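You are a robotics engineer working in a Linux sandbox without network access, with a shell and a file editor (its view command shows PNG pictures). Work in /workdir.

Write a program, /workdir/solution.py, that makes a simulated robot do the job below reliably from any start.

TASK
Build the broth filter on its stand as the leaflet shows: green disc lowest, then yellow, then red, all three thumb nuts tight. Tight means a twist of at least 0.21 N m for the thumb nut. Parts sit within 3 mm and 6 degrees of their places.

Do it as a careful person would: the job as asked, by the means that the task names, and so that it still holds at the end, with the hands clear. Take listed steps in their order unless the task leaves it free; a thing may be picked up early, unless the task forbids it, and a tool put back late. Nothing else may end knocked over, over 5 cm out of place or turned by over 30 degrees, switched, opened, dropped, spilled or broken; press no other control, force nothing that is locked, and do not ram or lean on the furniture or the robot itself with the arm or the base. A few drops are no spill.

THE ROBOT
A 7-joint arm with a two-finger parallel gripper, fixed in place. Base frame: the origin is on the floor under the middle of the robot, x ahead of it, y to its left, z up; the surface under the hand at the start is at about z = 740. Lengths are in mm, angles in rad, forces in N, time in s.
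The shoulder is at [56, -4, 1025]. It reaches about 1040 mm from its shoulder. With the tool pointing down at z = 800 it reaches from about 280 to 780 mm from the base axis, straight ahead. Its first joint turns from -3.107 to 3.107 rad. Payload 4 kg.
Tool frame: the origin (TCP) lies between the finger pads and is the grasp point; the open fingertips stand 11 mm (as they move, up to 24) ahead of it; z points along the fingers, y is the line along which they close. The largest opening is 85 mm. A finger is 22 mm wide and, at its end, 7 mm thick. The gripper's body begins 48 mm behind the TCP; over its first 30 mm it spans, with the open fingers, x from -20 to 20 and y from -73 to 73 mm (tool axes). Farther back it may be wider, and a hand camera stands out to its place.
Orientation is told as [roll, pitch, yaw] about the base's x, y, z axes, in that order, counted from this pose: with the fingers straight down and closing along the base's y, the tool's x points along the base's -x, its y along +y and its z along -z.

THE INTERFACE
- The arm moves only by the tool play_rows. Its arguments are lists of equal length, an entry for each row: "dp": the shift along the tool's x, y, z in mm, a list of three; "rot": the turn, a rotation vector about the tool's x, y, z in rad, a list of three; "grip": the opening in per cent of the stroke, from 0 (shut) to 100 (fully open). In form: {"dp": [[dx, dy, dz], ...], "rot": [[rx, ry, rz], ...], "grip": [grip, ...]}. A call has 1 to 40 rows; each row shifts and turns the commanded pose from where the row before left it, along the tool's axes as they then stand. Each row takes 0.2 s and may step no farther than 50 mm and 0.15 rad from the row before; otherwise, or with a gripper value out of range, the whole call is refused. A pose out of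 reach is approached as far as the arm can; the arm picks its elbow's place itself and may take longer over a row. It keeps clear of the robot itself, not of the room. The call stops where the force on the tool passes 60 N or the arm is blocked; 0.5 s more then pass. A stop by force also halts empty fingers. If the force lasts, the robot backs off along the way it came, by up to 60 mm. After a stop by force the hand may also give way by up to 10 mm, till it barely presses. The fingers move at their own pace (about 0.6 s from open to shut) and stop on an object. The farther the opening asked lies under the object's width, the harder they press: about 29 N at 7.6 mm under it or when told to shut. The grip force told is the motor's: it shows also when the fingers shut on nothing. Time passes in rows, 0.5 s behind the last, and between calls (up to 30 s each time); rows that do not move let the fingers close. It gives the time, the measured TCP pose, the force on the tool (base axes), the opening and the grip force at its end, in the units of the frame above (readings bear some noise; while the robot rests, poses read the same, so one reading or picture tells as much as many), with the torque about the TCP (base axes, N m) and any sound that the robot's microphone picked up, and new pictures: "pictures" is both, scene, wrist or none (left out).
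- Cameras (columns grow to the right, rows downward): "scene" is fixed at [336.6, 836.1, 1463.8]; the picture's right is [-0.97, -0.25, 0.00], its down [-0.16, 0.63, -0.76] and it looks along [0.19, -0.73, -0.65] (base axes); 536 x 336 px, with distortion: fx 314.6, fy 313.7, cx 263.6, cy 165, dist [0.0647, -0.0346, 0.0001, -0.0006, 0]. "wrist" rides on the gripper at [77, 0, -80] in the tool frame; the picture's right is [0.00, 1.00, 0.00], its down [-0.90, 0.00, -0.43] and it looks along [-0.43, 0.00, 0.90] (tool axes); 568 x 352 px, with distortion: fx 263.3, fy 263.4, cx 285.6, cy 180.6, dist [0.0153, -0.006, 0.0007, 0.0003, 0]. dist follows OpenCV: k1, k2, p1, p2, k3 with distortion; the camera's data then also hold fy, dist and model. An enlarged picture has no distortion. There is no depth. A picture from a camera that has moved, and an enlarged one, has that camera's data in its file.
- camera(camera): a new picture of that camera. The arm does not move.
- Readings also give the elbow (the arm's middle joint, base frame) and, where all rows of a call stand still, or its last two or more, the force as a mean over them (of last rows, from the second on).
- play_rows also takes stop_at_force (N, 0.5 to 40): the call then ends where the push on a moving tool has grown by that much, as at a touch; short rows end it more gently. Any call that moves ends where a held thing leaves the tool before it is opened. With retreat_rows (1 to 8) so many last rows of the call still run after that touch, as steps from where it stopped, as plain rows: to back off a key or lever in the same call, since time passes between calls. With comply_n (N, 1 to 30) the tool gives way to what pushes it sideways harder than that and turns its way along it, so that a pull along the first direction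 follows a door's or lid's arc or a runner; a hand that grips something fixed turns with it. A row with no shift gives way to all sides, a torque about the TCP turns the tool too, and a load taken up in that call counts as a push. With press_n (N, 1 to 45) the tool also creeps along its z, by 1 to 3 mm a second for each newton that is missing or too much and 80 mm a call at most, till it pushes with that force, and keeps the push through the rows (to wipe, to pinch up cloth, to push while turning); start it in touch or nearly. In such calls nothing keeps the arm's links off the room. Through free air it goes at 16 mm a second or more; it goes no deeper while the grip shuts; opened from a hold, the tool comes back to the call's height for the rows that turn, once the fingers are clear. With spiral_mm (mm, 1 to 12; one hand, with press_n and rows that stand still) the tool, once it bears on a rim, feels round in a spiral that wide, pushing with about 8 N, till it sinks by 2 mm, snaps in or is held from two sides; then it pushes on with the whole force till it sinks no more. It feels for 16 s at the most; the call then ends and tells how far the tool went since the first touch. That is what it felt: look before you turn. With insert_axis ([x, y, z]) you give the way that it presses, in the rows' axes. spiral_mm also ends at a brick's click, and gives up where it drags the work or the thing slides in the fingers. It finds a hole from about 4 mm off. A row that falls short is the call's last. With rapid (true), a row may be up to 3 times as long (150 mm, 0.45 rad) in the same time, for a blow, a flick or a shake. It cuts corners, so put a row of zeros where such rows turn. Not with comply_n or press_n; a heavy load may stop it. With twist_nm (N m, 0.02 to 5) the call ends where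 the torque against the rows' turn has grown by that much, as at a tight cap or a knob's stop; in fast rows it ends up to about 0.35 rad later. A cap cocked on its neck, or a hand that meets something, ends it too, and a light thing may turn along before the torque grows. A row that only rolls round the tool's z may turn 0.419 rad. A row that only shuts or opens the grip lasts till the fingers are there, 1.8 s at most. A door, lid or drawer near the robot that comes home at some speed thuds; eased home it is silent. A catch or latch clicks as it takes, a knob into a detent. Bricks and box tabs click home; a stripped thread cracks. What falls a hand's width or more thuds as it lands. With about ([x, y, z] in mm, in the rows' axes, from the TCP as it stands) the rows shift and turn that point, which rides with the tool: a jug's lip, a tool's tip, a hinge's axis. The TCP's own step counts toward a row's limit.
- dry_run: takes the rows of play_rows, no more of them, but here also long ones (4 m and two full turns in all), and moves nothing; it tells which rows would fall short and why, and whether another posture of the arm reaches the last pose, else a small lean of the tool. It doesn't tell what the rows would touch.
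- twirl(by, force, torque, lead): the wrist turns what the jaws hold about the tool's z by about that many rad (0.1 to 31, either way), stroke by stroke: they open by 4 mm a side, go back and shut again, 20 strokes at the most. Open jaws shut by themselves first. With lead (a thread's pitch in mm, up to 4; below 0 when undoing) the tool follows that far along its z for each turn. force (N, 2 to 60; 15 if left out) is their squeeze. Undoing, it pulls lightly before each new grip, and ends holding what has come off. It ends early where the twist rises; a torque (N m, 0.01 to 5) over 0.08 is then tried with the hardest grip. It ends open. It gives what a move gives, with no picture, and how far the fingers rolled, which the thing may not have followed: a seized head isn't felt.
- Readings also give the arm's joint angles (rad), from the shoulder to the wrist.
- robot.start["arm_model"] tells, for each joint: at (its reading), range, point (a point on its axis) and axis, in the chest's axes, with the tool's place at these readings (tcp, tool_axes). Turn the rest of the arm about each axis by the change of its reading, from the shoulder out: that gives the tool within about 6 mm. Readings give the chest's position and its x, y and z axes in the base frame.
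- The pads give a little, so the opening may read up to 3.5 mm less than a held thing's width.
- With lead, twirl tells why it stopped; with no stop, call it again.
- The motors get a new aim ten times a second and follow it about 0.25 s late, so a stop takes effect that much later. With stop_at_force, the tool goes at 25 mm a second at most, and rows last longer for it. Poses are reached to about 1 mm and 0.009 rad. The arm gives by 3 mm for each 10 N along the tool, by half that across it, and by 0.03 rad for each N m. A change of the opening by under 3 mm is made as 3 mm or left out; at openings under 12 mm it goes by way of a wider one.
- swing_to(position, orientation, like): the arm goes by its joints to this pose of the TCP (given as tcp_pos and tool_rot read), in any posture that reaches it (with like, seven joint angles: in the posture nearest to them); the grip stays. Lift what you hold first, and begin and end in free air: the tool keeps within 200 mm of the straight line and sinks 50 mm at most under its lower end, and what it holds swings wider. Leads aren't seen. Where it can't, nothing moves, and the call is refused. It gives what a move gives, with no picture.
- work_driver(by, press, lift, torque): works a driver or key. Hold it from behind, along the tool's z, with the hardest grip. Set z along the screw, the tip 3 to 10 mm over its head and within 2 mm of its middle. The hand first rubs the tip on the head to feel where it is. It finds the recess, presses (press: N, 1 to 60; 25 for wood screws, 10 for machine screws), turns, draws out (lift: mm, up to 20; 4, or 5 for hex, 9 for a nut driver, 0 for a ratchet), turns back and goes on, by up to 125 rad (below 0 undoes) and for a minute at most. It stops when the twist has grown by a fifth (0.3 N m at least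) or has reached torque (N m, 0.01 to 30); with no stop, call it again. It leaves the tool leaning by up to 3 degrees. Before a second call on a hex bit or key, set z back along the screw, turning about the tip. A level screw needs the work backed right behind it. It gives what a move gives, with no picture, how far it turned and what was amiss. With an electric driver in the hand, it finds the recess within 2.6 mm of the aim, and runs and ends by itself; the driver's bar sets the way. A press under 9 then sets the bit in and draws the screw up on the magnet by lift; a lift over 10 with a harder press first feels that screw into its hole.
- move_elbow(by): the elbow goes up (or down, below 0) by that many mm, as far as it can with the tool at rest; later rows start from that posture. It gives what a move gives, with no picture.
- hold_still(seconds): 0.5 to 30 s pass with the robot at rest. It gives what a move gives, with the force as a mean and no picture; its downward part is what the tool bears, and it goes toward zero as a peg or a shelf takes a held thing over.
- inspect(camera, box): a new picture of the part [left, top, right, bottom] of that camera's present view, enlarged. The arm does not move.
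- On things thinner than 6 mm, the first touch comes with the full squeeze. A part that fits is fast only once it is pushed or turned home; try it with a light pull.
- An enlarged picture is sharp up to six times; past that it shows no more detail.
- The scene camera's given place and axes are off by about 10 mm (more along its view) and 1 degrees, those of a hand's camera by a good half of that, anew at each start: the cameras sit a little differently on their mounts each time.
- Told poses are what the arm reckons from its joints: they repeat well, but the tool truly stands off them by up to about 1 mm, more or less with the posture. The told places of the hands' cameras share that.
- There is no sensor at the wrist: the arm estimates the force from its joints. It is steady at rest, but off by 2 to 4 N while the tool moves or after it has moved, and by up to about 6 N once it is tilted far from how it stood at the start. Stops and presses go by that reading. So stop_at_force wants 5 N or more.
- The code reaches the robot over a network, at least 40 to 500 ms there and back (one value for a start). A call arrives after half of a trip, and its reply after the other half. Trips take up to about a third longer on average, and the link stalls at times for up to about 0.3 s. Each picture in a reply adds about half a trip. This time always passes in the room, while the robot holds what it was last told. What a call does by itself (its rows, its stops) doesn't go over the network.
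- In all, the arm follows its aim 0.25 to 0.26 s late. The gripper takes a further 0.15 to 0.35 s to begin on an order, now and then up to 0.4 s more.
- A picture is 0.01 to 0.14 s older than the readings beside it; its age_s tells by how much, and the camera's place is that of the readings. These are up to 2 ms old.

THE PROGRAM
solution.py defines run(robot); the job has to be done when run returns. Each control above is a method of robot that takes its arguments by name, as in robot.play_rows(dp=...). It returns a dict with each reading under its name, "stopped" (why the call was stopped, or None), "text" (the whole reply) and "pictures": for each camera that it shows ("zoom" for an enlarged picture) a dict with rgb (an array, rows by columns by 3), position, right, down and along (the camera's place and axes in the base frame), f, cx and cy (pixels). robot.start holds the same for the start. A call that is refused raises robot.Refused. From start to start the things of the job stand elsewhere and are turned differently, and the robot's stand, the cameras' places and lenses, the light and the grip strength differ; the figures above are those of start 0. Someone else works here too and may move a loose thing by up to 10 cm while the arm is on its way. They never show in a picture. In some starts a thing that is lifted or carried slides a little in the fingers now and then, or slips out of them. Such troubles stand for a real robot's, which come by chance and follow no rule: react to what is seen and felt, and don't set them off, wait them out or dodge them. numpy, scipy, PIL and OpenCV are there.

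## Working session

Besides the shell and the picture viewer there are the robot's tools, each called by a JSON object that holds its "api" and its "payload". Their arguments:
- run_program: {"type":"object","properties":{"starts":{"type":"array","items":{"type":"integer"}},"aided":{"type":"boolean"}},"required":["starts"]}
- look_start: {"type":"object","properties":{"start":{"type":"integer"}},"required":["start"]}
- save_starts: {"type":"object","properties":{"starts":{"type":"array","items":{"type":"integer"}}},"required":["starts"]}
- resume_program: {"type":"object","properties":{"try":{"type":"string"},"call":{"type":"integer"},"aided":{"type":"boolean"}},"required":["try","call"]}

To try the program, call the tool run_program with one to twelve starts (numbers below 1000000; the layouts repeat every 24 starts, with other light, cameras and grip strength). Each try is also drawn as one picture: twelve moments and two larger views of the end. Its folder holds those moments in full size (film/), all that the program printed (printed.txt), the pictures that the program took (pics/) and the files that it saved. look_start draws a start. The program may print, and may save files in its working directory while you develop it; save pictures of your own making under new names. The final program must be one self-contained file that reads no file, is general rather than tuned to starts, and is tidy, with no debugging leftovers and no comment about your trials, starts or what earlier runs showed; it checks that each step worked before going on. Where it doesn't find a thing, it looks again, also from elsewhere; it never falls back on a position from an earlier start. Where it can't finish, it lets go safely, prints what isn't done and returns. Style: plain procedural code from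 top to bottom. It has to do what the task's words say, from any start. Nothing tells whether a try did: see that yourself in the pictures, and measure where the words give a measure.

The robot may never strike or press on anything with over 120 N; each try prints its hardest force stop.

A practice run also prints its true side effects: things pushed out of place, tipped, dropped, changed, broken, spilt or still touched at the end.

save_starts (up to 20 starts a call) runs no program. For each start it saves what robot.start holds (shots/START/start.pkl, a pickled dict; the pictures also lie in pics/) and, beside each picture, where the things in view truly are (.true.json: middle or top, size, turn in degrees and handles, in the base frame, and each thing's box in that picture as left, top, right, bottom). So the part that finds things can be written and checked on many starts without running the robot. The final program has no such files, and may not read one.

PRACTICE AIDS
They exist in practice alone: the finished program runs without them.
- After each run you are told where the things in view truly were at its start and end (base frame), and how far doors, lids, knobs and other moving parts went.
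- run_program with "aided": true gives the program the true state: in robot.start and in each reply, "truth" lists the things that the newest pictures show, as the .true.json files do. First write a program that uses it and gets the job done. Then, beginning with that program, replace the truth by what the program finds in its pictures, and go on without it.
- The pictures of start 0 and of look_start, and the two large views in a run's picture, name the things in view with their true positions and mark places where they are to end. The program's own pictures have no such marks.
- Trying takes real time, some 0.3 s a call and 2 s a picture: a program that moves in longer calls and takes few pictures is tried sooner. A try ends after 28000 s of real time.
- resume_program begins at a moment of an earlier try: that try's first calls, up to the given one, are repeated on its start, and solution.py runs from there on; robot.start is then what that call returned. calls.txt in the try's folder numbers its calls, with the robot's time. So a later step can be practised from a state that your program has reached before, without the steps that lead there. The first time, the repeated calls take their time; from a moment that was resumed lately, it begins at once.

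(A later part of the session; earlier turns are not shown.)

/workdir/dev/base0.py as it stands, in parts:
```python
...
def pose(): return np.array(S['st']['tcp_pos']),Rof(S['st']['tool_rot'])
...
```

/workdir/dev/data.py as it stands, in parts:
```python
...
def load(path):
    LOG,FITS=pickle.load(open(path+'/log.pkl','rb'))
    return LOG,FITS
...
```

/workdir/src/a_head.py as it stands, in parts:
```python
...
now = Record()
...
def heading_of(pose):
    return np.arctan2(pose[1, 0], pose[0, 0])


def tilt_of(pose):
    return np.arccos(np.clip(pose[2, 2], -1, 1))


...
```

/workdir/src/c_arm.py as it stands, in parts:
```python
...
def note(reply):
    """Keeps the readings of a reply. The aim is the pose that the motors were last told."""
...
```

```bash
cd /workdir && cat dev/hook.py dev/e9.py dev/e7.py dev/ed.py dev/ov.py dev/data.py build.sh
```

```text
# ================= DEV HOOKS
import pickle, time, traceback
LOG=[]
class Spy:
    def __init__(s,r): s.r=r; s.start=r.start; s.Refused=r.Refused; s.n=0; s.truth={}; s.t=0; s.last=None; s.rec('start',{},r.start)
    def rec(s,name,kw,rep):
        pics={}
        for c,p in (rep.get('pictures') or {}).items():
            p=dict(p);p['jpg']=cv2.imencode('.jpg',np.asarray(p.pop('rgb')),[1,97,cv2.IMWRITE_JPEG_SAMPLING_FACTOR,cv2.IMWRITE_JPEG_SAMPLING_FACTOR_444])[1];pics[c]=p
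        LOG.append((s.n,name,kw,{k:v for k,v in rep.items() if k!='pictures'},pics))
        s.t=rep.get('time_s',s.t)
        t=rep.get('truth')
        if t is not None: s.last=t['things'] if isinstance(t,dict) else t
    def __getattr__(s,name):
        def f(**kw):
            try: rep=getattr(s.r,name)(**kw)
            except s.Refused as e:
                print('   REFUSED',name,str(e)[:300]);raise
            s.n+=1;s.rec(name,kw,rep)
            if name not in('inspect','camera') and (VERBOSE or rep.get('stopped')):
                ex={k:v for k,v in kw.items() if k not in('dp','rot','grip','position','orientation','like')}
                extra=[l for l in rep['text'].split('\n') if l.split(':')[0] not in('time_s','tcp_pos','tool_rot','contact_force','wrist_torque','finger_gap','grasp_force','joint angles','elbow','chest position','chest axes','joints allow a turn about the tool\'s z of')]
                (print if rep.get('stopped') and "stop_at_force" not in kw and "twist_nm" not in kw else DETAIL.append)(f"   #{s.n} t{rep.get('time_s')} {name} n{len(kw.get('dp',[]))} {ex or ''} p{rep.get('tcp_pos')} F{rep.get('contact_force')} g{rep.get('finger_gap')} q3={rep['joint angles'][2]} "+' | '.join(extra))
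            return rep
        return f
VERBOSE=True
def truth(name,near=None):
    L=[t for t in now.robot.last or [] if name in t['name']]
    if near is not None: L=sorted(L,key=lambda t:np.linalg.norm(np.array(t['centre'])-near))[:1]
    return [(t['centre'],t['yaw'],t['tilt']) for t in L]
def overlay(view,kind,pose,name):
    im=cv2.resize(view.rgb[...,::-1],None,fx=2,fy=2,interpolation=cv2.INTER_CUBIC)
    im=(255*(im/255.)**0.7).astype('u1')
    P,_=edges_of(kind,pose,view)
    if len(P):
        for u in project(view,apply(pose,P)): cv2.circle(im,tuple(np.round(u*2+.5).astype(int).tolist()),1,(0,0,255) if kind!='red' else (0,255,0),-1)
    cv2.imwrite(name,im,[1,88])
FITS=[];DETAIL=[]
_fit=fit
def fit(views,kind,pose,freedom,frame=None,mount_freedom=None):
    out,q=_fit(views,kind,pose,freedom,frame,mount_freedom)
    n=now.robot.n
    FITS.append((n,kind,pose,out,q,now.mount.copy()))
    if FITPRINT: DETAIL.append(f"   fit#{n} {kind} q{q:.2f} e{edge_scores(views[0],kind,out,out[None],0.35)[0]:.2f} at {out[:3,3].round(1).tolist()} moved {(out[:3,3]-pose[:3,3]).round(1).tolist()} turn {np.degrees(turn_between(pose,out)).round(1).tolist()}")
    return out,q
FITPRINT=True
_run=globals().get('run')
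def run(robot):
    t0=time.process_time()
    try: (globals().get('experiment') or _run)(Spy(robot))
    except Exception as e: print(repr(e),[f'{f.name}:{f.lineno}' for f in traceback.extract_tb(e.__traceback__)])
    print('cpu',round(time.process_time()-t0),'calls',len(LOG))
    open('detail.txt','w').write('\n'.join(DETAIL))
    pickle.dump((LOG,FITS),open('log.pkl','wb'))
CKPT={}
def checkpoint(label):
    CKPT[now.robot.n]=pickle.dumps((label,{k:v for k,v in vars(now).items() if k!='robot'}))
    print(f'== {label} call {now.robot.n} t {now.robot.t}');DETAIL.append(f'== {label}')
    pickle.dump(CKPT,open('ckpt.pkl','wb'))
def restore(robot,run,n):
    import glob
    label,d=pickle.loads(pickle.load(open(glob.glob(f'/workdir/runs/{run}*/ckpt.pkl')[0],'rb'))[n])
    vars(now).update(d);now.robot=robot;robot.n=n;note(robot.start);return label
def tr(name,near):
    L=[t for t in now.robot.last or [] if name in t['name']]
    L=sorted(L,key=lambda t:np.linalg.norm(np.array(t['centre'])-near))[:1]
    return [(t['centre'],t['foot_top_z'],t['tilt']) for t in L]
NAME=dict(green='fine',yellow='medium',red='coarse')
OFF=np.zeros(3)
def tq(r): return round(float(np.array(r['wrist_torque'])@now.pose[:3,2]),2)
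def experiment(robot):
    np.set_printoptions(precision=1,suppress=True)
    restore(robot,'025_start0',318)
    for i in range(16,19): checkpoint(i);carry_out(*steps()[i])
    checkpoint(19)
    now.robot.camera(camera='wrist');print(tr('hopper',now.pose[:3,3]),tr('stand',now.pose[:3,3]))

RESUME=('019_start0',261)
OFF=np.zeros(3)
LAST=17
def tr(name,near):
    L=[t for t in now.robot.last or [] if name in t['name']]
    L=sorted(L,key=lambda t:np.linalg.norm(np.array(t['centre'])-near))[:1]
    return [(t['centre'],t['foot_top_z'],t['tilt']) for t in L]
NAME=dict(green='fine',yellow='medium',red='coarse')
def experiment(robot):
    global FITPRINT
    FITPRINT=False;first=0
    np.set_printoptions(precision=1,suppress=True)
    if RESUME: first=restore(robot,*RESUME)
    else: begin(robot);survey();print('stand',now.stand.pose[:3,3],np.degrees(tilt_of(now.stand.pose)).round(2),len(now.things),now.mount[:3,3],Rotation.from_matrix(now.mount[:3,:3]).as_rotvec()*1000)
    FITPRINT=True
    widen_area(now.things);print([(t.kind,t.pose[:3,3].round().tolist(),round(t.worth,2)) for t in now.things if t.seat is None])
    now.things+=[Record(kind='peg',seat=None,pose=shift([x,y,752])) for x,y in((401,-345),(455,-351),(510,-357))]
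    for i,(kind,seat) in enumerate(steps()):
        if first<=i<LAST:
            checkpoint(i);carry_out(kind,seat);p=(now.stand.pose@seat)[:3,3]
            print('  want',p,'true',tr(NAME.get(kind,kind),p))
    checkpoint(LAST)
def sub(f,a,b,n=1):
    f='/workdir/src/'+f if '/' not in f else f
    s=open(f).read();assert a in s,(f,a);open(f,'w').write(s.replace(a,b) if n==0 else s.replace(a,b,n))
def redef(f,name,code):
    "replace top-level function name with code"
    import re
    f='/workdir/src/'+f if '/' not in f else f
    s=open(f).read();i=s.index('def '+name+'(')
    m=re.search(r'\n\n\n(?=\S)',s[i:]);j=i+m.start() if m else len(s.rstrip('\n'))
    code=code.strip('\n')
    open(f,'w').write(s[:i]+code+s[j:] if code else s[:i].rstrip('\n')+s[j:])
# python dev/ov.py run cols scale n:kind[:fitcall] ...   overlays the last fit of kind (made at call fitcall) on the picture of call n
exec(open('/workdir/dev/data.py').read())
LOG,FITS=load(glob.glob('/workdir/runs/'+sys.argv[1]+'*')[0]);cols=int(sys.argv[2]);sc=float(sys.argv[3])
if len(sys.argv)==4:
    print([(n,name[:4]) for n,name,kw,rep,p in LOG if p]);print([(f[0],f[1],round(f[4],2)) for f in FITS][-40:]);sys.exit()
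ims=[]
for a in sys.argv[4:]:
    a=a.split(':');n=int(a[0]);fc=int(a[2]) if len(a)>2 else n
    for m,name,kw,rep,pics in LOG:
        if 'tcp_pos' in rep: note(rep)
        if m==n: break
    v=mkview(rep,list(pics.values())[-1]);im=cv2.resize(v.rgb[...,::-1],None,fx=sc,fy=sc,interpolation=cv2.INTER_CUBIC);im=(255*(im/255.)**0.75).astype('u1')
    for kind in (a[1].split(',') if len(a)>1 and a[1] else []):
        f=[f for f in FITS if f[1]==kind and f[0]<=fc][-1];now.mount=f[5]
        P,_=edges_of(kind,f[3],v)
        for u in project(v,apply(f[3],P)): cv2.circle(im,tuple(np.round((u+.5)*sc-.5).astype(int).tolist()),1,(0,0,255) if kind!='red' else (0,255,0),-1)
    cv2.putText(im,':'.join(a),(5,16),0,.5,(0,255,255),1)
    c=np.zeros((int(352*sc)+1,int(568*sc)+1,3),'u1');c[:im.shape[0],:im.shape[1]]=im[:c.shape[0],:c.shape[1]];ims.append(c)
while len(ims)%cols: ims.append(ims[0]*0)
cv2.imwrite('/tmp/m.png',np.vstack([np.hstack(ims[i:i+cols]) for i in range(0,len(ims),cols)]))
import pickle,glob,sys,numpy as np,cv2
sys.path.insert(0,'/workdir')
src=''.join(open(f).read() for f in sorted(glob.glob('/workdir/src/*.py')))
exec(compile(src,'src','exec'))
now.doubt=0.8;now.things=[];now.held=None
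KIND={"filter stand":"stand","steel beaker":"beaker","funnel plate":"funnel","seal ring":"ring","fine filter disc":"green","medium filter disc":"yellow","coarse filter disc":"red","filter hopper":"hopper","long sleeve":"sleeve","thick washer":"washer","thumb nut":"nut"}
def load(path):
    LOG,FITS=pickle.load(open(path+'/log.pkl','rb'))
    return LOG,FITS
def mkview(rep,p):
    p=dict(p);p['rgb']=cv2.imdecode(p['jpg'],1)
    if 'tcp_pos' in rep: note(rep)
    return view_of(p)
def things_of(rep):
    t=rep.get('truth')
    if t is None: return []
    return t['things'] if isinstance(t,dict) else t
def survey(s):
    path=[p for r in('008','009','010') for p in glob.glob(f'/workdir/runs/{r}_start{s}')][0]
    LOG,_=load(path);views=[];zooms=[];T=[];start=None
    now.mount=np.eye(4)
    for n,name,kw,rep,pics in LOG:
        if 'tcp_pos' in rep: note(rep)
        for t in things_of(rep):
            if not any(t['name']==u['name'] and np.linalg.norm(np.array(t['centre'])-u['centre'])<5 for u in T): T.append(t)
        if name=='start': start=(rep,pics);learn_arm(rep)
        if name=='camera': views.append(mkview(rep,pics['wrist']))
        if name=='inspect': zooms.append(mkview(rep,pics['zoom']))
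    return views,zooms,T,start
def true_pose(t):
    k=KIND[t['name']];c=np.array(t['centre'],float);a=np.radians(t['yaw']+90)
    if k in('funnel','hopper'):
        # bbox centre is 19 mm toward the ear at yaw+90
        c=c-19*np.array([np.cos(a),np.sin(a),0])
    if k=='stand': c=c-15*np.array([np.cos(a),np.sin(a),0])
    c[2]=t['foot_top_z'][0]
    return k,shift(c)@turn(Z*a)
learn_arm(pickle.load(open('/workdir/shots/0/start.pkl','rb')))
#!/bin/bash
# build.sh            -> final solution.py ; build.sh dev [experiment files] -> with hooks
cd /workdir
if [ "$1" = dev ]; then shift; cat src/*.py dev/hook.py "$@" > solution.py; else cat src/*.py > solution.py; fi
python -c "import ast;ast.parse(open('solution.py').read())" && wc -l solution.py
```

```bash
cd /workdir && cat runs/028_start0/printed.txt | cut -c1-220 | head -90; ls runs/028_start0; nproc; free -g
```

```text
== 16 call 318 t 554.0
nut entry -3.3 False [-2.2 -0.6  1.9] 28.1
nut height 10.4 False [-2.2 -0.6  1.9] 28.1
  nut reckoned 264.1 seen 261.8 q0.42 0.52 [579.2  71. ] []
   stroke False [-7.3  0.3  2.2] 27.7
   stroke False [-8.5  0.1  1.7] 28.1
   stroke False [-7.2 -2.   0.8] 28.1
   stroke False [-6.9 -2.2  0.7] 27.1
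  nut reckoned 259.3 seen 260.7 q0.42 0.40 [579.1  69.7] []
   stroke False [-6.3  1.2  1.3] 27.7
   stroke False [-11.3  -1.    3.1] 27.7
   stroke False [-8.   0.7  0.6] 28.1
   stroke False [-8.3  1.5  2.8] 28.1
   stroke False [-8.7 -0.5  1.2] 28.1
   stroke False [-6.1  1.2 -0.6] 27.7
   stroke False [-7.2 -1.4 -0.6] 27.1
  nut reckoned 258.2 seen 258.6 q0.41 0.40 [579.   69.2] []
   stroke False [-6.5 -0.1  1.1] 27.1
   stroke False [-7.4 -0.3  3.6] 27.7
   stroke False [-7.3 -0.9  1.8] 28.1
   stroke False [-8.9 -0.8  0.5] 28.1
   stroke False [-7.   0.2  5.2] 28.1
   stroke False [-6.3  2.1  1.7] 27.7
  nut reckoned 256.1 seen 255.9 q0.42 0.43 [579.1  69.2] []
   stroke False [-7.6  0.   0.6] 27.1
  nut reckoned 255.2 seen 255.4 q0.46 0.46 [579.4  68.9] []
   stroke False [-8.2  0.1  1.6] 27.1
  nut reckoned 255.0 seen 255.0 q0.42 0.45 [579.4  69.1] []
== 17 call 447 t 812.2
nut entry -2.7 False [-2.6  1.7  2.6] 28.1
nut height 11.0 False [-2.6  1.7  2.6] 28.1
  nut reckoned 264.9 seen 260.7 q0.33 0.47 [579.7  69.3] []
   stroke False [-2.6 -0.1  0.5] 0.0
   stroke False [-0.5  1.  -0.3] 0.0
   stroke False [-2.1  0.9  0. ] 0.0
   stroke False [-1.2  1.3  1.2] 0.0
   stroke False [-0.7 -1.4  0.8] 0.0
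   stroke False [-1.8  0.1  0.1] 0.0
   stroke False [-2.7  0.3  1.2] 0.0
  nut reckoned 263.2 seen 260.9 q0.30 0.51 [580.   69.1] []
   stroke False [-2.5 -0.5  0.8] 0.0
   stroke False [-1.9  1.   0.4] 0.0
   stroke False [-2.8 -0.5  1.3] 0.0
   stroke False [-1.6 -0.6  1. ] 0.0
   stroke False [-1.3  0.2 -0.6] 0.0
   stroke False [-2.5  1.5  3.1] 0.0
   stroke False [1.1 2.9 3.2] 0.0
  nut reckoned 263.2 seen 260.0 q0.25 0.49 [578.2  69.1] [[995.0, 1011.0]]
   stroke False [1.3 1.  2.5] 0.0
   stroke False [-0.5  1.6  1.5] 0.0
   stroke False [0.5 1.6 3.3] 0.0
   stroke False [-1.   1.4  0.8] 0.0
   stroke False [-0.6  2.8  0.6] 0.0
   stroke False [-1.7  1.3  1.2] 0.0
   stroke False [-1.4  1.3  0.2] 0.0
  nut reckoned 262.3 seen 259.5 q0.22 0.43 [575.7  70.6] [[995.0, 1011.0]]
   stroke False [-1.3  0.9  0.6] 0.0
   stroke False [-1.3  1.1  1.5] 0.0
   stroke False [-2.1  0.  -0.6] 0.0
   stroke False [-1.3  1.8  1. ] 0.0
   stroke False [-2.1 -1.3  1.5] 0.0
   stroke False [-2.5  0.7  1.8] 0.0
   stroke False [-1.9  0.3  1.2] 0.0
  nut reckoned 261.7 seen 262.3 q0.23 0.22 [574.6  71.1] []
   stroke False [-1.7  1.3  1.7] 0.0
   stroke False [-1.7  1.2  1.2] 0.0
   stroke False [-3.2 -0.2  0.6] 0.0
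   stroke False [-0.9  1.6  1.8] 0.0
   stroke False [-2.5  0.2  0.6] 0.0
   stroke False [-0.4  0.3  0.8] 0.0
   stroke False [-2.1 -0.4 -0.5] 0.0
  nut reckoned 264.5 seen 265.0 q0.26 0.31 [573.7  71.6] []
   stroke False [-0.2  1.   1.1] 0.0
   stroke False [-1.2  1.3  0.7] 0.0
   stroke False [-1.6  0.7  2.1] 0.0
   stroke False [-0.5 -1.3  1.1] 0.0
   stroke False [-1.   1.3  1. ] 0.0
   stroke False [-1.5  1.1 -1.8] 0.0
   stroke False [-2.2  1.7  0.9] 0.0
  nut reckoned 267.3 seen 264.2 q0.26 0.23 [573.3  72.2] []
   stroke False [-0.9  0.3  0.7] 0.0
   stroke False [-1.3  0.   1.1] 0.0
   stroke False [-2.3 -1.1  0.9] 0.0
   stroke False [-1.4 -0.7  1.3] 0.0
   stroke False [-0.4  0.4  2.3] 0.0
   stroke False [-2.2  1.1  0.6] 0.0
   stroke False [-1.   1.5  1. ] 0.0
  nut reckoned 266.5 seen 266.9 q0.26 0.29 [572.8  72.6] []
   stroke False [-1.7  0.1  1.5] 0.0
   stroke False [-2.6  0.   1.1] 0.0
calls.txt
ckpt.pkl
detail.txt
film
film.png
log.pkl
pics
printed.txt
solution.py
2
               total        used        free      shared  buff/cache   available
Mem:               3           0           3           0           0           3
Swap:              0           0           0
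```

```bash
cd /workdir && grep -n "== 17" runs/028_start0/detail.txt; awk '/== 17/{f=1} f' runs/028_start0/detail.txt | head -52 | cut -c1-210; python dev/ov.py 028 1 1 | cut -c1-1500
```

```text
145:== 17
== 17
   #448 t816.6 play_rows n14  p[441.2, -286.0, 830.9] F[-3.2, -1.0, -0.2] g40.3 q3=0.206 
   fit#449 nut q0.45 e0.68 at [440.7, -284.5, 752.0] moved [-0.2, -0.1, 0.0] turn [0.0, 0.0, 0.0]
   #450 t818.0 play_rows n3  p[442.6, -285.1, 799.2] F[-1.5, 0.5, 1.4] g40.3 q3=0.192 
   fit#451 nut q0.45 e0.69 at [440.9, -284.5, 752.0] moved [0.2, -0.0, 0.0] turn [0.0, 0.0, 0.0]
   #452 t819.8 play_rows n5 {'stop_at_force': 9} p[442.7, -284.8, 781.1] F[-2.1, 0.7, 0.9] g40.3 q3=0.183 
   #453 t821.0 play_rows n1  p[442.8, -284.8, 781.4] F[-2.1, 0.8, 1.1] g28.1 q3=0.183 mean force: [-2.12, 0.76, 1.0]
   #454 t822.4 play_rows n4  p[443.5, -285.2, 817.0] F[-1.7, -1.1, 0.7] g28.1 q3=0.199 
   fit#455 nut q0.39 e0.68 at [442.0, -284.5, 787.6] moved [0.4, 0.5, -0.0] turn [0.0, -0.0, -0.0]
   fit#455 nut q0.46 e0.71 at [441.9, -284.0, 786.5] moved [0.3, 0.1, -0.1] turn [-0.6, -0.9, 0.0]
   fit#455 nut q0.48 e0.71 at [442.0, -283.9, 786.4] moved [0.1, 0.1, -0.1] turn [-0.2, -0.3, 0.0]
   #456 t829.4 play_rows n22  p[642.9, 108.3, 1063.8] F[-0.6, 0.7, -0.2] g28.1 q3=0.497 
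   fit#457 nut q0.25 e0.40 at [644.6, 110.5, 1033.3] moved [-0.1, 0.1, 0.0] turn [-0.0, -0.0, 0.0]
   fit#457 nut q0.70 e0.61 at [646.7, 111.0, 1032.5] moved [0.6, -0.9, 0.2] turn [-0.2, -1.1, -0.0]
   fit#457 nut q0.70 e0.61 at [646.7, 110.8, 1032.6] moved [-0.1, -0.2, 0.1] turn [-0.3, -0.1, 0.0]
   fit#457 rods q0.47 e0.35 at [580.9, 68.6, 740.0] moved [-0.1, 0.0, 0.0] turn [0.0, 0.0, 0.0]
   #458 t830.6 play_rows n1  p[642.0, 105.9, 1051.9] F[-2.9, 0.4, 0.4] g28.1 q3=0.496 
   fit#459 nut q0.70 e0.62 at [646.0, 109.1, 1020.8] moved [-0.2, 0.3, 0.0] turn [-0.0, -0.0, 0.0]
   fit#459 nut q0.71 e0.62 at [646.2, 109.4, 1020.6] moved [-0.2, -0.1, 0.3] turn [0.1, 0.5, 0.0]
   fit#459 nut q0.71 e0.62 at [646.0, 109.3, 1020.8] moved [-0.1, -0.1, 0.1] turn [-0.2, 0.1, 0.0]
   fit#459 rods q0.37 e0.30 at [580.9, 68.7, 740.0] moved [0.0, 0.1, 0.0] turn [0.0, 0.0, 0.0]
   #460 t831.7 play_rows n1  p[641.8, 107.3, 1042.6] F[-1.8, -2.8, 0.7] g28.1 q3=0.499 
   #461 t833.1 play_rows n4 {'stop_at_force': 8} p[642.2, 106.7, 1036.1] F[-2.6, 1.7, 2.6] g28.1 q3=0.497 
   #462 t835.7 play_rows n9 {'twist_nm': 0.4} p[641.8, 110.4, 1035.8] F[-2.4, 0.2, 2.6] g28.1 q3=1.559 
   #463 t836.9 play_rows n1  p[641.8, 110.7, 1035.4] F[-3.3, 0.5, 0.4] g39.9 q3=1.557 mean force: [-3.37, 0.64, 0.69]
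   #464 t837.7 play_rows n1  p[641.9, 110.3, 1052.0] F[-4.0, -0.4, 0.2] g39.9 q3=1.686 
   #465 t838.7 play_rows n14  p[640.7, 109.6, 1050.4] F[-0.2, 0.6, -0.2] g39.9 q3=1.874 out of reach, approached as far as the arm can: row 2 (row 2: joint 6, 7 at its end (1 is at the shoulder); short by 1.0 m
   fit#466 hopper q0.33 e0.48 at [580.5, 69.7, 965.0] moved [-0.2, 0.0, 0.0] turn [0.0, -0.0, -0.3]
   fit#466 nut q0.47 e0.63 at [645.3, 110.6, 1000.7] moved [0.0, 0.0, 0.1] turn [0.0, -0.0, 0.0]
   #467 t839.8 play_rows n13  p[640.3, 109.1, 1050.2] F[-2.3, 0.2, 1.0] g39.9 q3=1.878 out of reach, approached as far as the arm can: row 1 (row 1: joint 6, 7 at its end (1 is at the shoulder); short by 1.0 mm
   #468 t840.5 play_rows n13  p[639.1, 108.7, 1049.9] F[-2.5, -0.4, 0.3] g39.9 q3=1.88 out of reach, approached as far as the arm can: row 1 (row 1: joint 6, 7 at its end (1 is at the shoulder); short by 1.0 mm
   #469 t841.9 play_rows n1  p[639.0, 108.8, 1050.0] F[-2.5, -0.4, 0.1] g0.0 q3=1.88 mean force: [-2.51, -0.37, 0.13]
   #470 t842.8 play_rows n25 {'twist_nm': 0.4} p[639.0, 108.5, 1049.2] F[-2.6, -0.1, 0.5] g0.0 q3=1.902 out of reach, approached as far as the arm can: row 1 (row 1: joint 6, 7 at its end (1 is at the shoulder)
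   #471 t844.0 play_rows n1  p[639.1, 108.0, 1049.2] F[-2.3, 1.4, 0.4] g36.0 q3=1.901 mean force: [-2.3, 1.44, 0.4]
   #472 t844.8 play_rows n13  p[638.2, 107.8, 1049.1] F[-1.6, 1.8, -0.9] g36.0 q3=1.902 out of reach, approached as far as the arm can: row 1 (row 1: joint 6, 7 at its end (1 is at the shoulder); short by 1.0 m
   #473 t846.0 play_rows n1  p[638.2, 107.9, 1049.1] F[-1.6, 1.7, -0.9] g0.0 q3=1.902 mean force: [-1.61, 1.72, -0.85]
   #474 t846.7 play_rows n25 {'twist_nm': 0.4} p[638.1, 108.0, 1049.2] F[-0.5, 1.0, -0.3] g0.0 q3=1.906 out of reach, approached as far as the arm can: row 1 (row 1: joint 6, 7 at its end (1 is at the shoulder)
   #475 t847.9 play_rows n1  p[638.1, 107.8, 1048.0] F[-1.8, 0.6, -0.1] g36.0 q3=1.906 mean force: [-1.36, 0.77, -0.15]
   #476 t848.7 play_rows n13  p[637.1, 107.5, 1048.2] F[-2.8, 0.6, -0.4] g36.0 q3=1.908 out of reach, approached as far as the arm can: row 1 (row 1: joint 6, 7 at its end (1 is at the shoulder); short by 1.0 m
   #477 t849.9 play_rows n1  p[637.2, 107.2, 1048.3] F[-2.4, 0.7, 1.2] g0.0 q3=1.908 mean force: [-2.44, 0.72, 0.63]
   #478 t850.7 play_rows n25 {'twist_nm': 0.4} p[636.2, 107.1, 1047.4] F[-2.1, 0.9, 0.0] g0.0 q3=1.908 out of reach, approached as far as the arm can: row 1 (row 1: joint 6, 7 at its end (1 is at the shoulder);
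   #479 t851.9 play_rows n1  p[636.4, 106.7, 1047.7] F[-1.0, 0.0, -0.2] g36.0 q3=1.908 mean force: [-1.23, 0.01, -0.26]
   #480 t852.7 play_rows n13  p[635.8, 106.3, 1047.5] F[-2.2, -0.2, 1.2] g36.0 q3=1.934 out of reach, approached as far as the arm can: row 1 (row 1: joint 6, 7 at its end (1 is at the shoulder); short by 1.0 m
   #481 t854.1 play_rows n1  p[635.9, 106.1, 1047.5] F[-2.8, 0.5, 0.7] g0.0 q3=1.932 mean force: [-2.86, 0.47, 0.64]
   #482 t854.9 play_rows n24 {'twist_nm': 0.4} p[635.1, 106.0, 1046.5] F[-1.2, 1.3, 1.2] g0.0 q3=1.934 out of reach, approached as far as the arm can: row 1 (row 1: joint 6, 7 at its end (1 is at the shoulder);
   #483 t856.3 play_rows n1  p[635.3, 105.7, 1046.8] F[-1.9, 0.2, 1.5] g36.0 q3=1.934 mean force: [-1.8, 0.26, 1.3]
   #484 t857.1 play_rows n13  p[634.4, 105.3, 1046.9] F[-1.8, 0.2, 1.3] g36.0 q3=1.936 out of reach, approached as far as the arm can: row 1 (row 1: joint 6, 7 at its end (1 is at the shoulder); short by 1.0 mm
   #485 t858.3 play_rows n1  p[634.5, 105.3, 1045.7] F[-2.2, -0.6, 0.9] g0.0 q3=1.936 mean force: [-1.96, -0.43, 0.92]
   #486 t859.0 play_rows n24 {'twist_nm': 0.4} p[634.5, 105.4, 1045.8] F[-0.7, -1.4, 0.8] g0.0 q3=1.936 out of reach, approached as far as the arm can: row 1 (row 1: joint 6, 7 at its end (1 is at the shoulder)
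   #487 t860.6 play_rows n1  p[634.5, 105.3, 1045.8] F[-0.7, -1.4, 0.8] g36.0 q3=1.936 mean force: [-0.67, -1.44, 0.79]
   #488 t861.4 play_rows n13  p[633.4, 104.4, 1046.1] F[-2.0, 0.8, 1.1] g36.0 q3=1.939 out of reach, approached as far as the arm can: row 1 (row 1: joint 6, 7 at its end (1 is at the shoulder); short by 1.0 mm
   #489 t862.6 play_rows n1  p[633.4, 104.2, 1046.1] F[-1.9, 0.1, 1.0] g0.0 q3=1.939 mean force: [-1.98, 0.14, 0.99]
[(0, 'star'), (322, 'insp'), (324, 'insp'), (328, 'insp'), (330, 'insp'), (332, 'insp'), (339, 'insp'), (370, 'insp'), (400, 'insp'), (430, 'insp'), (440, 'insp'), (446, 'insp'), (449, 'insp'), (451, 'insp'), (455, 'insp'), (457, 'insp'), (459, 'insp'), (466, 'insp'), (497, 'insp'), (527, 'insp'), (557, 'insp'), (587, 'insp'), (617, 'insp'), (647, 'insp'), (677, 'insp'), (707, 'insp'), (712, 'insp'), (714, 'insp'), (718, 'insp'), (720, 'insp'), (722, 'insp')]
[(455, 'nut', 0.48), (457, 'nut', 0.25), (457, 'nut', 0.7), (457, 'nut', 0.7), (457, 'rods', 0.47), (459, 'nut', 0.7), (459, 'nut', 0.71), (459, 'nut', 0.71), (459, 'rods', 0.37), (466, 'hopper', 0.33), (466, 'nut', 0.47), (497, 'hopper', 0.3), (497, 'nut', 0.51), (527, 'hopper', 0.25), (527, 'nut', 0.49), (557, 'hopper', 0.22), (557, 'nut', 0.43), (587, 'hopper', 0.23), (587, 'nut', 0.22), (617, 'hopper', 0.26), (617, 'nut', 0.31), (647, 'hopper', 0.26), (647, 'nut', 0.23), (677, 'hopper', 0.26), (677, 'nut', 0.29), (707, 'hopper', 0.27), (707, 'nut', 0.2), (712, 'nut', 0.49), (714, 'nut', 0.49), (718, 'nut', 0.37), (718, 'nut', 0.44), (718, 'nut', 0.46), (720, 'nut', 0.18), (720, 'nut', 0.53), (720, 'nut', 0.59), (720, 'rods', 0.3), (722, 'nut', 0.17), (722, 'nut', 0.34), (722, 'nut', 0.37), (722, 'rods', 0.18)]
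```

```bash
cd /workdir && cat > /tmp/j.py <<'E'
exec(open('/workdir/dev/data.py').read())
LOG,F=load('/workdir/runs/'+sys.argv[1])
np.set_printoptions(precision=2,suppress=True,linewidth=200)
for n,name,kw,rep,p in LOG:
    if int(sys.argv[2])<=n<=int(sys.argv[3]) and 'tcp_pos' in rep:
        note(rep)
        rz=sum(r[2] for r in kw.get('rot',[]))
        print(n,rep['time_s'],name[:5],len(kw.get('rot',[])),'rz%.2f'%rz,now.joints,'hd%.2f'%heading_of(now.pose),'tilt%.2f'%(np.pi-tilt_of(now.pose)),'F',now.force,'T%.2f'%(np.array(rep['wrist_torque'])@now.pose[:3,2]),'g',now.gap,rep['grasp_force'])
E
python /tmp/j.py 028_start0 331 352; python /tmp/j.py 028_start0 455 466; python - <<'E'
import pickle
LOG,F=pickle.load(open('/workdir/runs/028_start0/log.pkl','rb'))
for n,name,kw,rep,p in LOG:
    if n in(462,465): print(rep['text'])
print(pickle.load(open('/workdir/shots/0/start.pkl','rb'))['arm_model'])
E
```

```text
331 574.8 play_ 1 rz-0.00 [ 0.08  0.54  0.2   1.12 -0.12  1.51 -1.25] hd-1.36 tilt0.02 F [-2.  -1.2 -1.2] T0.09 g 28.1 29.1
333 575.9 play_ 1 rz-0.00 [ 0.08  0.54  0.2   1.15 -0.12  1.48 -1.26] hd-1.35 tilt0.03 F [-2.   0.1  1.3] T0.13 g 28.1 29.0
334 577.2 play_ 4 rz-0.00 [ 0.08  0.54  0.2   1.16 -0.13  1.46 -1.25] hd-1.36 tilt0.03 F [-2.2 -0.6  1.9] T0.06 g 28.1 28.9
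335 579.6 play_ 9 rz1.00 [ 0.21  0.53  0.42  1.21 -0.24  1.44 -2.16] hd-2.35 tilt0.03 F [-5.6 -0.3  0.3] T0.15 g 28.1 29.1
336 580.8 play_ 1 rz0.00 [ 0.21  0.53  0.42  1.22 -0.24  1.42 -2.16] hd-2.35 tilt0.03 F [-2.4  0.5  0. ] T0.23 g 39.9 0.0
337 581.6 play_ 1 rz0.00 [ 0.21  0.52  0.43  1.18 -0.24  1.47 -2.17] hd-2.35 tilt0.03 F [-1.6  0.4 -0.9] T0.23 g 39.9 0.0
338 585.0 play_ 14 rz-1.58 [ 0.04  0.53  0.09  1.14 -0.04  1.48 -0.73] hd-0.77 tilt0.00 F [-3.2 -0.9 -0.6] T0.06 g 39.9 0.1
340 586.0 play_ 1 rz-0.00 [ 0.02  0.53  0.06  1.19 -0.02  1.42 -0.74] hd-0.77 tilt0.00 F [-1.8 -0.8  1. ] T0.13 g 39.9 0.2
341 586.8 play_ 1 rz-0.00 [ 0.02  0.53  0.06  1.19 -0.03  1.43 -0.74] hd-0.77 tilt0.00 F [-0.8 -0.4  0.7] T0.11 g 39.9 0.0
342 588.0 play_ 1 rz0.00 [ 0.02  0.53  0.06  1.19 -0.03  1.43 -0.74] hd-0.77 tilt0.00 F [-2.   0.5  0.4] T0.07 g 27.7 28.7
343 591.2 play_ 13 rz1.50 [ 0.21  0.55  0.4   1.19 -0.2   1.45 -2.11] hd-2.27 tilt0.01 F [-7.3  0.3  2.2] T0.12 g 27.7 29.1
344 592.8 play_ 1 rz0.00 [ 0.21  0.55  0.4   1.2  -0.2   1.45 -2.11] hd-2.27 tilt0.01 F [-2.3 -0.4  1.8] T0.13 g 37.0 0.1
345 596.0 play_ 13 rz-1.50 [ 0.03  0.53  0.07  1.19 -0.03  1.43 -0.73] hd-0.77 tilt0.00 F [-2.8  0.2 -0.4] T0.22 g 37.0 0.0
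346 597.2 play_ 1 rz0.00 [ 0.03  0.53  0.07  1.19 -0.04  1.43 -0.73] hd-0.77 tilt0.00 F [-2.1  0.1 -0.1] T0.16 g 28.1 28.7
347 600.4 play_ 13 rz1.50 [ 0.21  0.55  0.41  1.2  -0.21  1.45 -2.1 ] hd-2.27 tilt0.01 F [-8.5  0.1  1.7] T0.17 g 28.1 29.3
348 602.0 play_ 1 rz0.00 [ 0.21  0.54  0.41  1.2  -0.21  1.45 -2.1 ] hd-2.27 tilt0.01 F [-3.1  0.6  1.3] T0.21 g 36.0 0.0
349 605.2 play_ 13 rz-1.50 [ 0.04  0.53  0.08  1.18 -0.04  1.43 -0.73] hd-0.77 tilt0.00 F [-2.9  0.3 -0.3] T0.17 g 36.0 0.2
350 606.4 play_ 1 rz0.00 [ 0.04  0.53  0.08  1.18 -0.04  1.43 -0.73] hd-0.77 tilt0.00 F [-2.3  0.4  0.4] T0.19 g 28.1 28.3
351 610.0 play_ 13 rz1.50 [ 0.22  0.55  0.42  1.2  -0.21  1.45 -2.1 ] hd-2.27 tilt0.01 F [-7.2 -2.   0.8] T0.07 g 28.1 28.7
352 611.6 play_ 1 rz0.00 [ 0.22  0.55  0.42  1.2  -0.21  1.45 -2.1 ] hd-2.27 tilt0.01 F [-1.9 -0.8  1.1] T0.08 g 36.0 0.0
456 829.4 play_ 22 rz1.70 [ 0.35  0.73  0.5   0.78 -0.35  1.68 -2.41] hd-2.40 tilt0.03 F [-0.6  0.7 -0.2] T0.19 g 28.1 29.1
458 830.6 play_ 1 rz-0.00 [ 0.36  0.7   0.5   0.86 -0.35  1.61 -2.39] hd-2.40 tilt0.05 F [-2.9  0.4  0.4] T0.19 g 28.1 28.3
460 831.7 play_ 1 rz-0.00 [ 0.37  0.71  0.5   0.89 -0.34  1.58 -2.39] hd-2.40 tilt0.04 F [-1.8 -2.8  0.7] T0.20 g 28.1 28.9
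461 833.1 play_ 4 rz0.00 [ 0.37  0.71  0.5   0.91 -0.35  1.56 -2.38] hd-2.40 tilt0.04 F [-2.6  1.7  2.6] T0.12 g 28.1 28.8
462 835.7 play_ 9 rz1.00 [ 0.67  0.99  1.56  0.93 -1.09  1.85 -3.06] hd2.88 tilt0.04 F [-2.4  0.2  2.6] T0.20 g 28.1 29.0
463 836.9 play_ 1 rz0.00 [ 0.67  0.99  1.56  0.94 -1.09  1.85 -3.06] hd2.88 tilt0.04 F [-3.3  0.5  0.4] T0.16 g 39.9 0.1
464 837.7 play_ 1 rz0.00 [ 0.65  1.02  1.69  0.88 -1.2   1.95 -3.06] hd2.88 tilt0.04 F [-4.  -0.4  0.2] T0.17 g 39.9 0.0
465 838.7 play_ 14 rz1.57 [ 0.64  1.1   1.87  0.89 -1.36  2.05 -3.06] hd2.84 tilt0.04 F [-0.2  0.6 -0.2] T0.17 g 39.9 0.0
time_s: 835.7
tcp_pos: [641.8, 110.4, 1035.8]
tool_rot: [0.004, -0.04, -0.262]
contact_force: [-2.4, 0.2, 2.6]
wrist_torque: [0.03, -0.37, -0.2]
finger_gap: 28.1
grasp_force: 29.0
joint angles: [0.667, 0.99, 1.559, 0.934, -1.087, 1.855, -3.061]
elbow: [346.0, 211.0, 1249.9]
joints allow a turn about the tool's z of: [0.0, -6.283]
chest position: [0.0, 0.1, 1024.9]
chest axes: [[1.0, 0.0001, 0.0], [-0.0001, 1.0, 0.0], [0.0, 0.0, 1.0]]
time_s: 838.7
tcp_pos: [640.7, 109.6, 1050.4]
tool_rot: [0.004, -0.038, -0.297]
contact_force: [-0.2, 0.6, -0.2]
wrist_torque: [-0.02, -0.03, -0.17]
finger_gap: 39.9
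grasp_force: 0.0
joint angles: [0.637, 1.1, 1.874, 0.89, -1.365, 2.047, -3.06]
elbow: [372.1, 214.0, 1210.2]
out of reach, approached as far as the arm can: row 2 (row 2: joint 6, 7 at its end (1 is at the shoulder); short by 1.0 mm and 0.122 rad)
joints allow a turn about the tool's z of: [0.0, -6.283]
chest position: [0.0, 0.1, 1024.9]
chest axes: [[1.0, 0.0, 0.0], [0.0, 1.0, 0.0], [0.0, 0.0, 1.0]]
{'at': [-0.73269, 0.25552, 0.04119, 1.47777, -0.01012, 1.4118, -2.36527], 'range': [[-3.05433, 3.05433], [-2.19911, 2.19911], [-3.05433, 3.05433], [0.03491, 2.53073], [-3.05433, 3.05433], [-2.04204, 2.04204], [-3.05433, 3.05433]], 'point': [[60.0, 0.0, -128.4], [56.4, -4.0, 0.0], [91.7, -44.3, 203.5], [135.7, -75.3, 407.0], [287.2, -214.6, 373.3], [362.0, -287.5, 356.2], [361.7, -287.1, 188.7]], 'axis': [[0.0, 0.0, 1.0], [0.6689, 0.7434, 0.0], [-0.1879, 0.1691, -0.9675], [0.6979, 0.7161, -0.0104], [-0.7056, 0.69, 0.1616], [0.6991, 0.715, -0.0005], [0.0027, -0.002, 1.0]], 'slides': [False, False, False, False, False, False, False], 'tcp': [361.3, -286.8, 46.7], 'tool_axes': [[-1.0, -0.0022, 0.0027], [-0.0022, 1.0, 0.002], [-0.0027, 0.002, -1.0]]}
```

```bash
cd /workdir && for d in runs/009_* runs/010_*; do echo $d $(stat -c '%y' $d/solution.py | cut -c12-19) $(stat -c '%y' $d/log.pkl | cut -c12-19) $(stat -c '%y' $d/film.png | cut -c12-19) $(ls -tr $d/pics | head -1 | xargs -I{} stat -c '%y' $d/pics/{} | cut -c12-19) $(tail -1 $d/calls.txt | cut -c1-40); done; for r in 019 021 025 026 027 028; do d=runs/${r}_start0; echo $d $(stat -c '%y' $d/solution.py | cut -c12-19) $(stat -c '%y' $d/log.pkl | cut -c12-19); done; ls -l --time-style=full-iso runs/028_start0/pics | awk '{print $7,$9}' | grep png | cut -c1-8,19- | tail -34 | tr '\n' ' '
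```

```text
runs/009_start0 03:45:01 03:45:23 00:00:00 00:00:00 23 20.6 s inspect
runs/009_start1 03:44:49 03:45:17 00:00:00 00:00:00 26 25.6 s inspect
runs/009_start10 03:44:48 03:45:10 00:00:00 00:00:00 22 20.0 s inspect
runs/009_start11 03:44:35 03:45:06 00:00:00 00:00:00 23 33.2 s inspect
runs/009_start12 03:44:35 03:45:08 00:00:00 00:00:00 27 34.5 s inspect
runs/009_start2 03:44:47 03:45:19 00:00:00 00:00:00 27 34.2 s inspect
runs/009_start3 03:45:02 03:45:27 00:00:00 00:00:00 23 28.6 s inspect
runs/009_start5 03:44:36 03:45:03 00:00:00 00:00:00 28 26.2 s inspect
runs/009_start7 03:44:49 03:45:14 00:00:00 00:00:00 23 25.2 s inspect
runs/009_start8 03:44:59 03:45:21 00:00:00 00:00:00 23 20.5 s inspect
runs/009_start9 03:44:36 03:44:59 00:00:00 00:00:00 22 23.1 s inspect
runs/010_start13 03:46:12 03:46:45 00:00:00 00:00:00 27 37.5 s inspect
runs/010_start14 03:46:10 03:46:38 00:00:00 00:00:00 26 24.8 s inspect
runs/010_start15 03:45:56 03:46:25 00:00:00 00:00:00 27 25.8 s inspect
runs/010_start16 03:46:25 03:46:48 00:00:00 00:00:00 23 22.9 s inspect
runs/010_start17 03:46:24 03:46:58 00:00:00 00:00:00 28 41.1 s inspect
runs/010_start18 03:46:11 03:46:38 00:00:00 00:00:00 27 23.9 s inspect
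runs/010_start19 03:45:57 03:46:21 00:00:00 00:00:00 22 22.0 s inspect
runs/010_start20 03:45:56 03:46:21 00:00:00 00:00:00 23 24.1 s inspect
runs/010_start21 03:45:57 03:46:28 00:00:00 00:00:00 23 31.6 s inspect
runs/010_start22 03:46:22 03:46:48 00:00:00 00:00:00 27 23.7 s inspect
runs/010_start23 03:46:08 03:46:35 00:00:00 00:00:00 23 27.6 s inspect
runs/019_start0 04:49:32 05:00:10
runs/021_start0 05:11:10 05:11:59
runs/025_start0 06:51:41 07:01:12
runs/026_start0 07:07:51 07:19:47
runs/027_start0 07:21:37 07:53:20
runs/028_start0 07:56:24 08:52:06
00:00:00 364_zoom.png 00:00:00 368_zoom.png 00:00:00 370_zoom.png 00:00:00 374_zoom.png 00:00:00 376_zoom.png 00:00:00 378_zoom.png 00:00:00 386_zoom.png 00:00:00 419_zoom.png 00:00:00 450_zoom.png 00:00:00 482_zoom.png 00:00:00 493_zoom.png 00:00:00 499_zoom.png 00:00:00 502_zoom.png 00:00:00 504_zoom.png 00:00:00 508_zoom.png 00:00:00 510_zoom.png 00:00:00 512_zoom.png 00:00:00 519_zoom.png 00:00:00 551_zoom.png 00:00:00 582_zoom.png 00:00:00 612_zoom.png 00:00:00 643_zoom.png 00:00:00 674_zoom.png 00:00:00 704_zoom.png 00:00:00 735_zoom.png 00:00:00 765_zoom.png 00:00:00 771_zoom.png 00:00:00 773_zoom.png 00:00:00 777_zoom.png 00:00:00 779_zoom.png 00:00:00 781_zoom.png 
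```

```bash
cd /workdir && python /tmp/j.py 026_start0 330 360 | cut -c1-170; python /tmp/j.py 027_start0 334 346 | cut -c1-170
```

```text
331 574.6 play_ 1 rz-0.00 [ 0.09  0.53  0.21  1.13 -0.12  1.5  -1.25] hd-1.35 tilt0.02 F [-0.7 -1.1  0.6] T0.09 g 28.1 28.9
333 575.7 play_ 1 rz-0.00 [ 0.09  0.54  0.2   1.14 -0.12  1.49 -1.25] hd-1.35 tilt0.03 F [-2.   0.2  0.3] T0.12 g 28.1 29.4
334 577.1 play_ 4 rz-0.00 [ 0.09  0.54  0.2   1.16 -0.12  1.46 -1.25] hd-1.35 tilt0.03 F [-1.4 -1.2  0.7] T0.05 g 28.1 28.8
335 578.7 play_ 5 rz1.00 [ 0.21  0.56  0.43  1.17 -0.24  1.48 -2.16] hd-2.35 tilt0.03 F [-1.4 -0.5  1.5] T0.18 g 28.1 28.9
336 579.9 play_ 1 rz0.00 [ 0.21  0.56  0.43  1.17 -0.24  1.48 -2.15] hd-2.35 tilt0.03 F [-1.6  0.1  1.7] T0.16 g 34.0 0.0
337 584.2 play_ 17 rz-4.04 [-0.34  0.62 -0.61  1.14  0.31  1.5   1.49] hd1.70 tilt0.03 F [-2.6 -0.2 -0.1] T0.08 g 34.0 0.0
338 585.0 play_ 1 rz0.00 [-0.32  0.61 -0.6   1.16  0.33  1.48  1.47] hd1.70 tilt0.01 F [-3.2 -0.3 -1.2] T0.08 g 34.0 0.1
339 586.2 play_ 1 rz0.00 [-0.32  0.61 -0.6   1.16  0.33  1.48  1.47] hd1.70 tilt0.01 F [-3.9 -0.6 -0.9] T0.07 g 27.7 28.7
340 590.9 play_ 17 rz3.40 [ 0.08  0.53  0.16  1.19 -0.08  1.44 -1.64] hd-1.71 tilt0.01 F [-1.1  1.5 -2. ] T0.15 g 27.7 28.7
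341 593.2 play_ 1 rz0.00 [ 0.08  0.53  0.16  1.18 -0.08  1.44 -1.64] hd-1.71 tilt0.01 F [-1.6  0.8  0.5] T0.13 g 33.7 0.0
342 597.0 play_ 14 rz-3.40 [-0.35  0.61 -0.65  1.16  0.36  1.48  1.45] hd1.70 tilt0.00 F [-2.2 -0.4  0.6] T0.13 g 33.7 0.1
343 597.8 play_ 1 rz0.00 [-0.35  0.61 -0.65  1.16  0.36  1.48  1.44] hd1.69 tilt0.00 F [-1.9 -0.8  0.5] T0.14 g 33.7 0.0
344 599.1 play_ 1 rz0.00 [-0.34  0.61 -0.65  1.17  0.36  1.48  1.44] hd1.69 tilt0.00 F [-4.2  0.6  0.4] T0.18 g 27.7 28.6
345 603.3 play_ 17 rz3.40 [-0.1   0.54 -0.17  1.18  0.09  1.44 -0.47] hd-0.41 tilt0.01 F [-2.2  0.4  0.7] T0.25 g 27.7 28.8
346 604.5 play_ 1 rz0.00 [-0.1   0.54 -0.17  1.18  0.09  1.44 -0.47] hd-0.41 tilt0.01 F [-2.1  0.4  0.7] T0.23 g 33.7 0.1
347 607.2 play_ 9 rz-2.10 [-0.36  0.63 -0.69  1.16  0.39  1.49  1.42] hd1.69 tilt0.01 F [-2.5  0.7  0.7] T0.11 g 33.7 0.0
348 608.1 play_ 1 rz-0.00 [-0.37  0.62 -0.7   1.17  0.39  1.48  1.42] hd1.69 tilt0.00 F [-3.   1.   1.3] T0.04 g 33.7 0.0
349 609.1 play_ 1 rz0.00 [-0.37  0.62 -0.7   1.17  0.39  1.48  1.42] hd1.69 tilt0.00 F [-4.7  1.   0.9] T0.09 g 27.7 28.3
350 613.5 play_ 17 rz3.40 [ 0.04  0.53  0.08  1.19 -0.04  1.43 -1.67] hd-1.71 tilt0.01 F [-3.  -0.9 -0.1] T0.14 g 27.7 28.7
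351 615.0 play_ 1 rz0.00 [ 0.04  0.53  0.08  1.19 -0.04  1.43 -1.67] hd-1.71 tilt0.00 F [-1.7 -0.9 -1.4] T0.19 g 33.7 0.0
352 618.9 play_ 14 rz-3.40 [-0.37  0.63 -0.71  1.17  0.4   1.48  1.42] hd1.69 tilt0.00 F [-3.6 -0.3 -0.1] T0.12 g 33.7 0.2
353 619.6 play_ 1 rz-0.00 [-0.37  0.63 -0.71  1.16  0.4   1.49  1.41] hd1.69 tilt0.00 F [-3.3 -0.2 -0.6] T0.10 g 33.7 0.2
354 620.8 play_ 1 rz0.00 [-0.37  0.63 -0.71  1.16  0.4   1.49  1.41] hd1.69 tilt0.00 F [-3.5  0.3  0.1] T0.12 g 27.7 28.9
355 624.8 play_ 17 rz3.40 [ 0.02  0.54  0.05  1.18 -0.02  1.44 -1.69] hd-1.72 tilt0.01 F [-4.6 -0.3  1. ] T0.13 g 27.7 29.4
356 626.0 play_ 1 rz0.00 [ 0.02  0.53  0.05  1.18 -0.02  1.43 -1.68] hd-1.71 tilt0.01 F [-2.3  0.1 -0.5] T0.17 g 34.3 0.0
357 629.8 play_ 14 rz-3.41 [-0.39  0.64 -0.75  1.16  0.42  1.49  1.41] hd1.70 tilt0.00 F [-2.1 -0.3  0.3] T0.14 g 34.3 0.3
358 630.6 play_ 1 rz0.01 [-0.38  0.64 -0.75  1.16  0.42  1.49  1.41] hd1.70 tilt0.00 F [-2.1 -0.2  0.4] T0.14 g 34.3 0.0
359 631.8 play_ 1 rz0.00 [-0.38  0.64 -0.75  1.16  0.42  1.49  1.4 ] hd1.69 tilt0.01 F [-3.6  0.1  1.2] T0.19 g 27.7 29.3
360 633.3 play_ 17 rz3.40 [-0.33  0.61 -0.62  1.17  0.34  1.47  0.82] hd1.06 tilt0.00 F [-3.2  0.8  0. ] T0.14 g 27.7 29.3
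```

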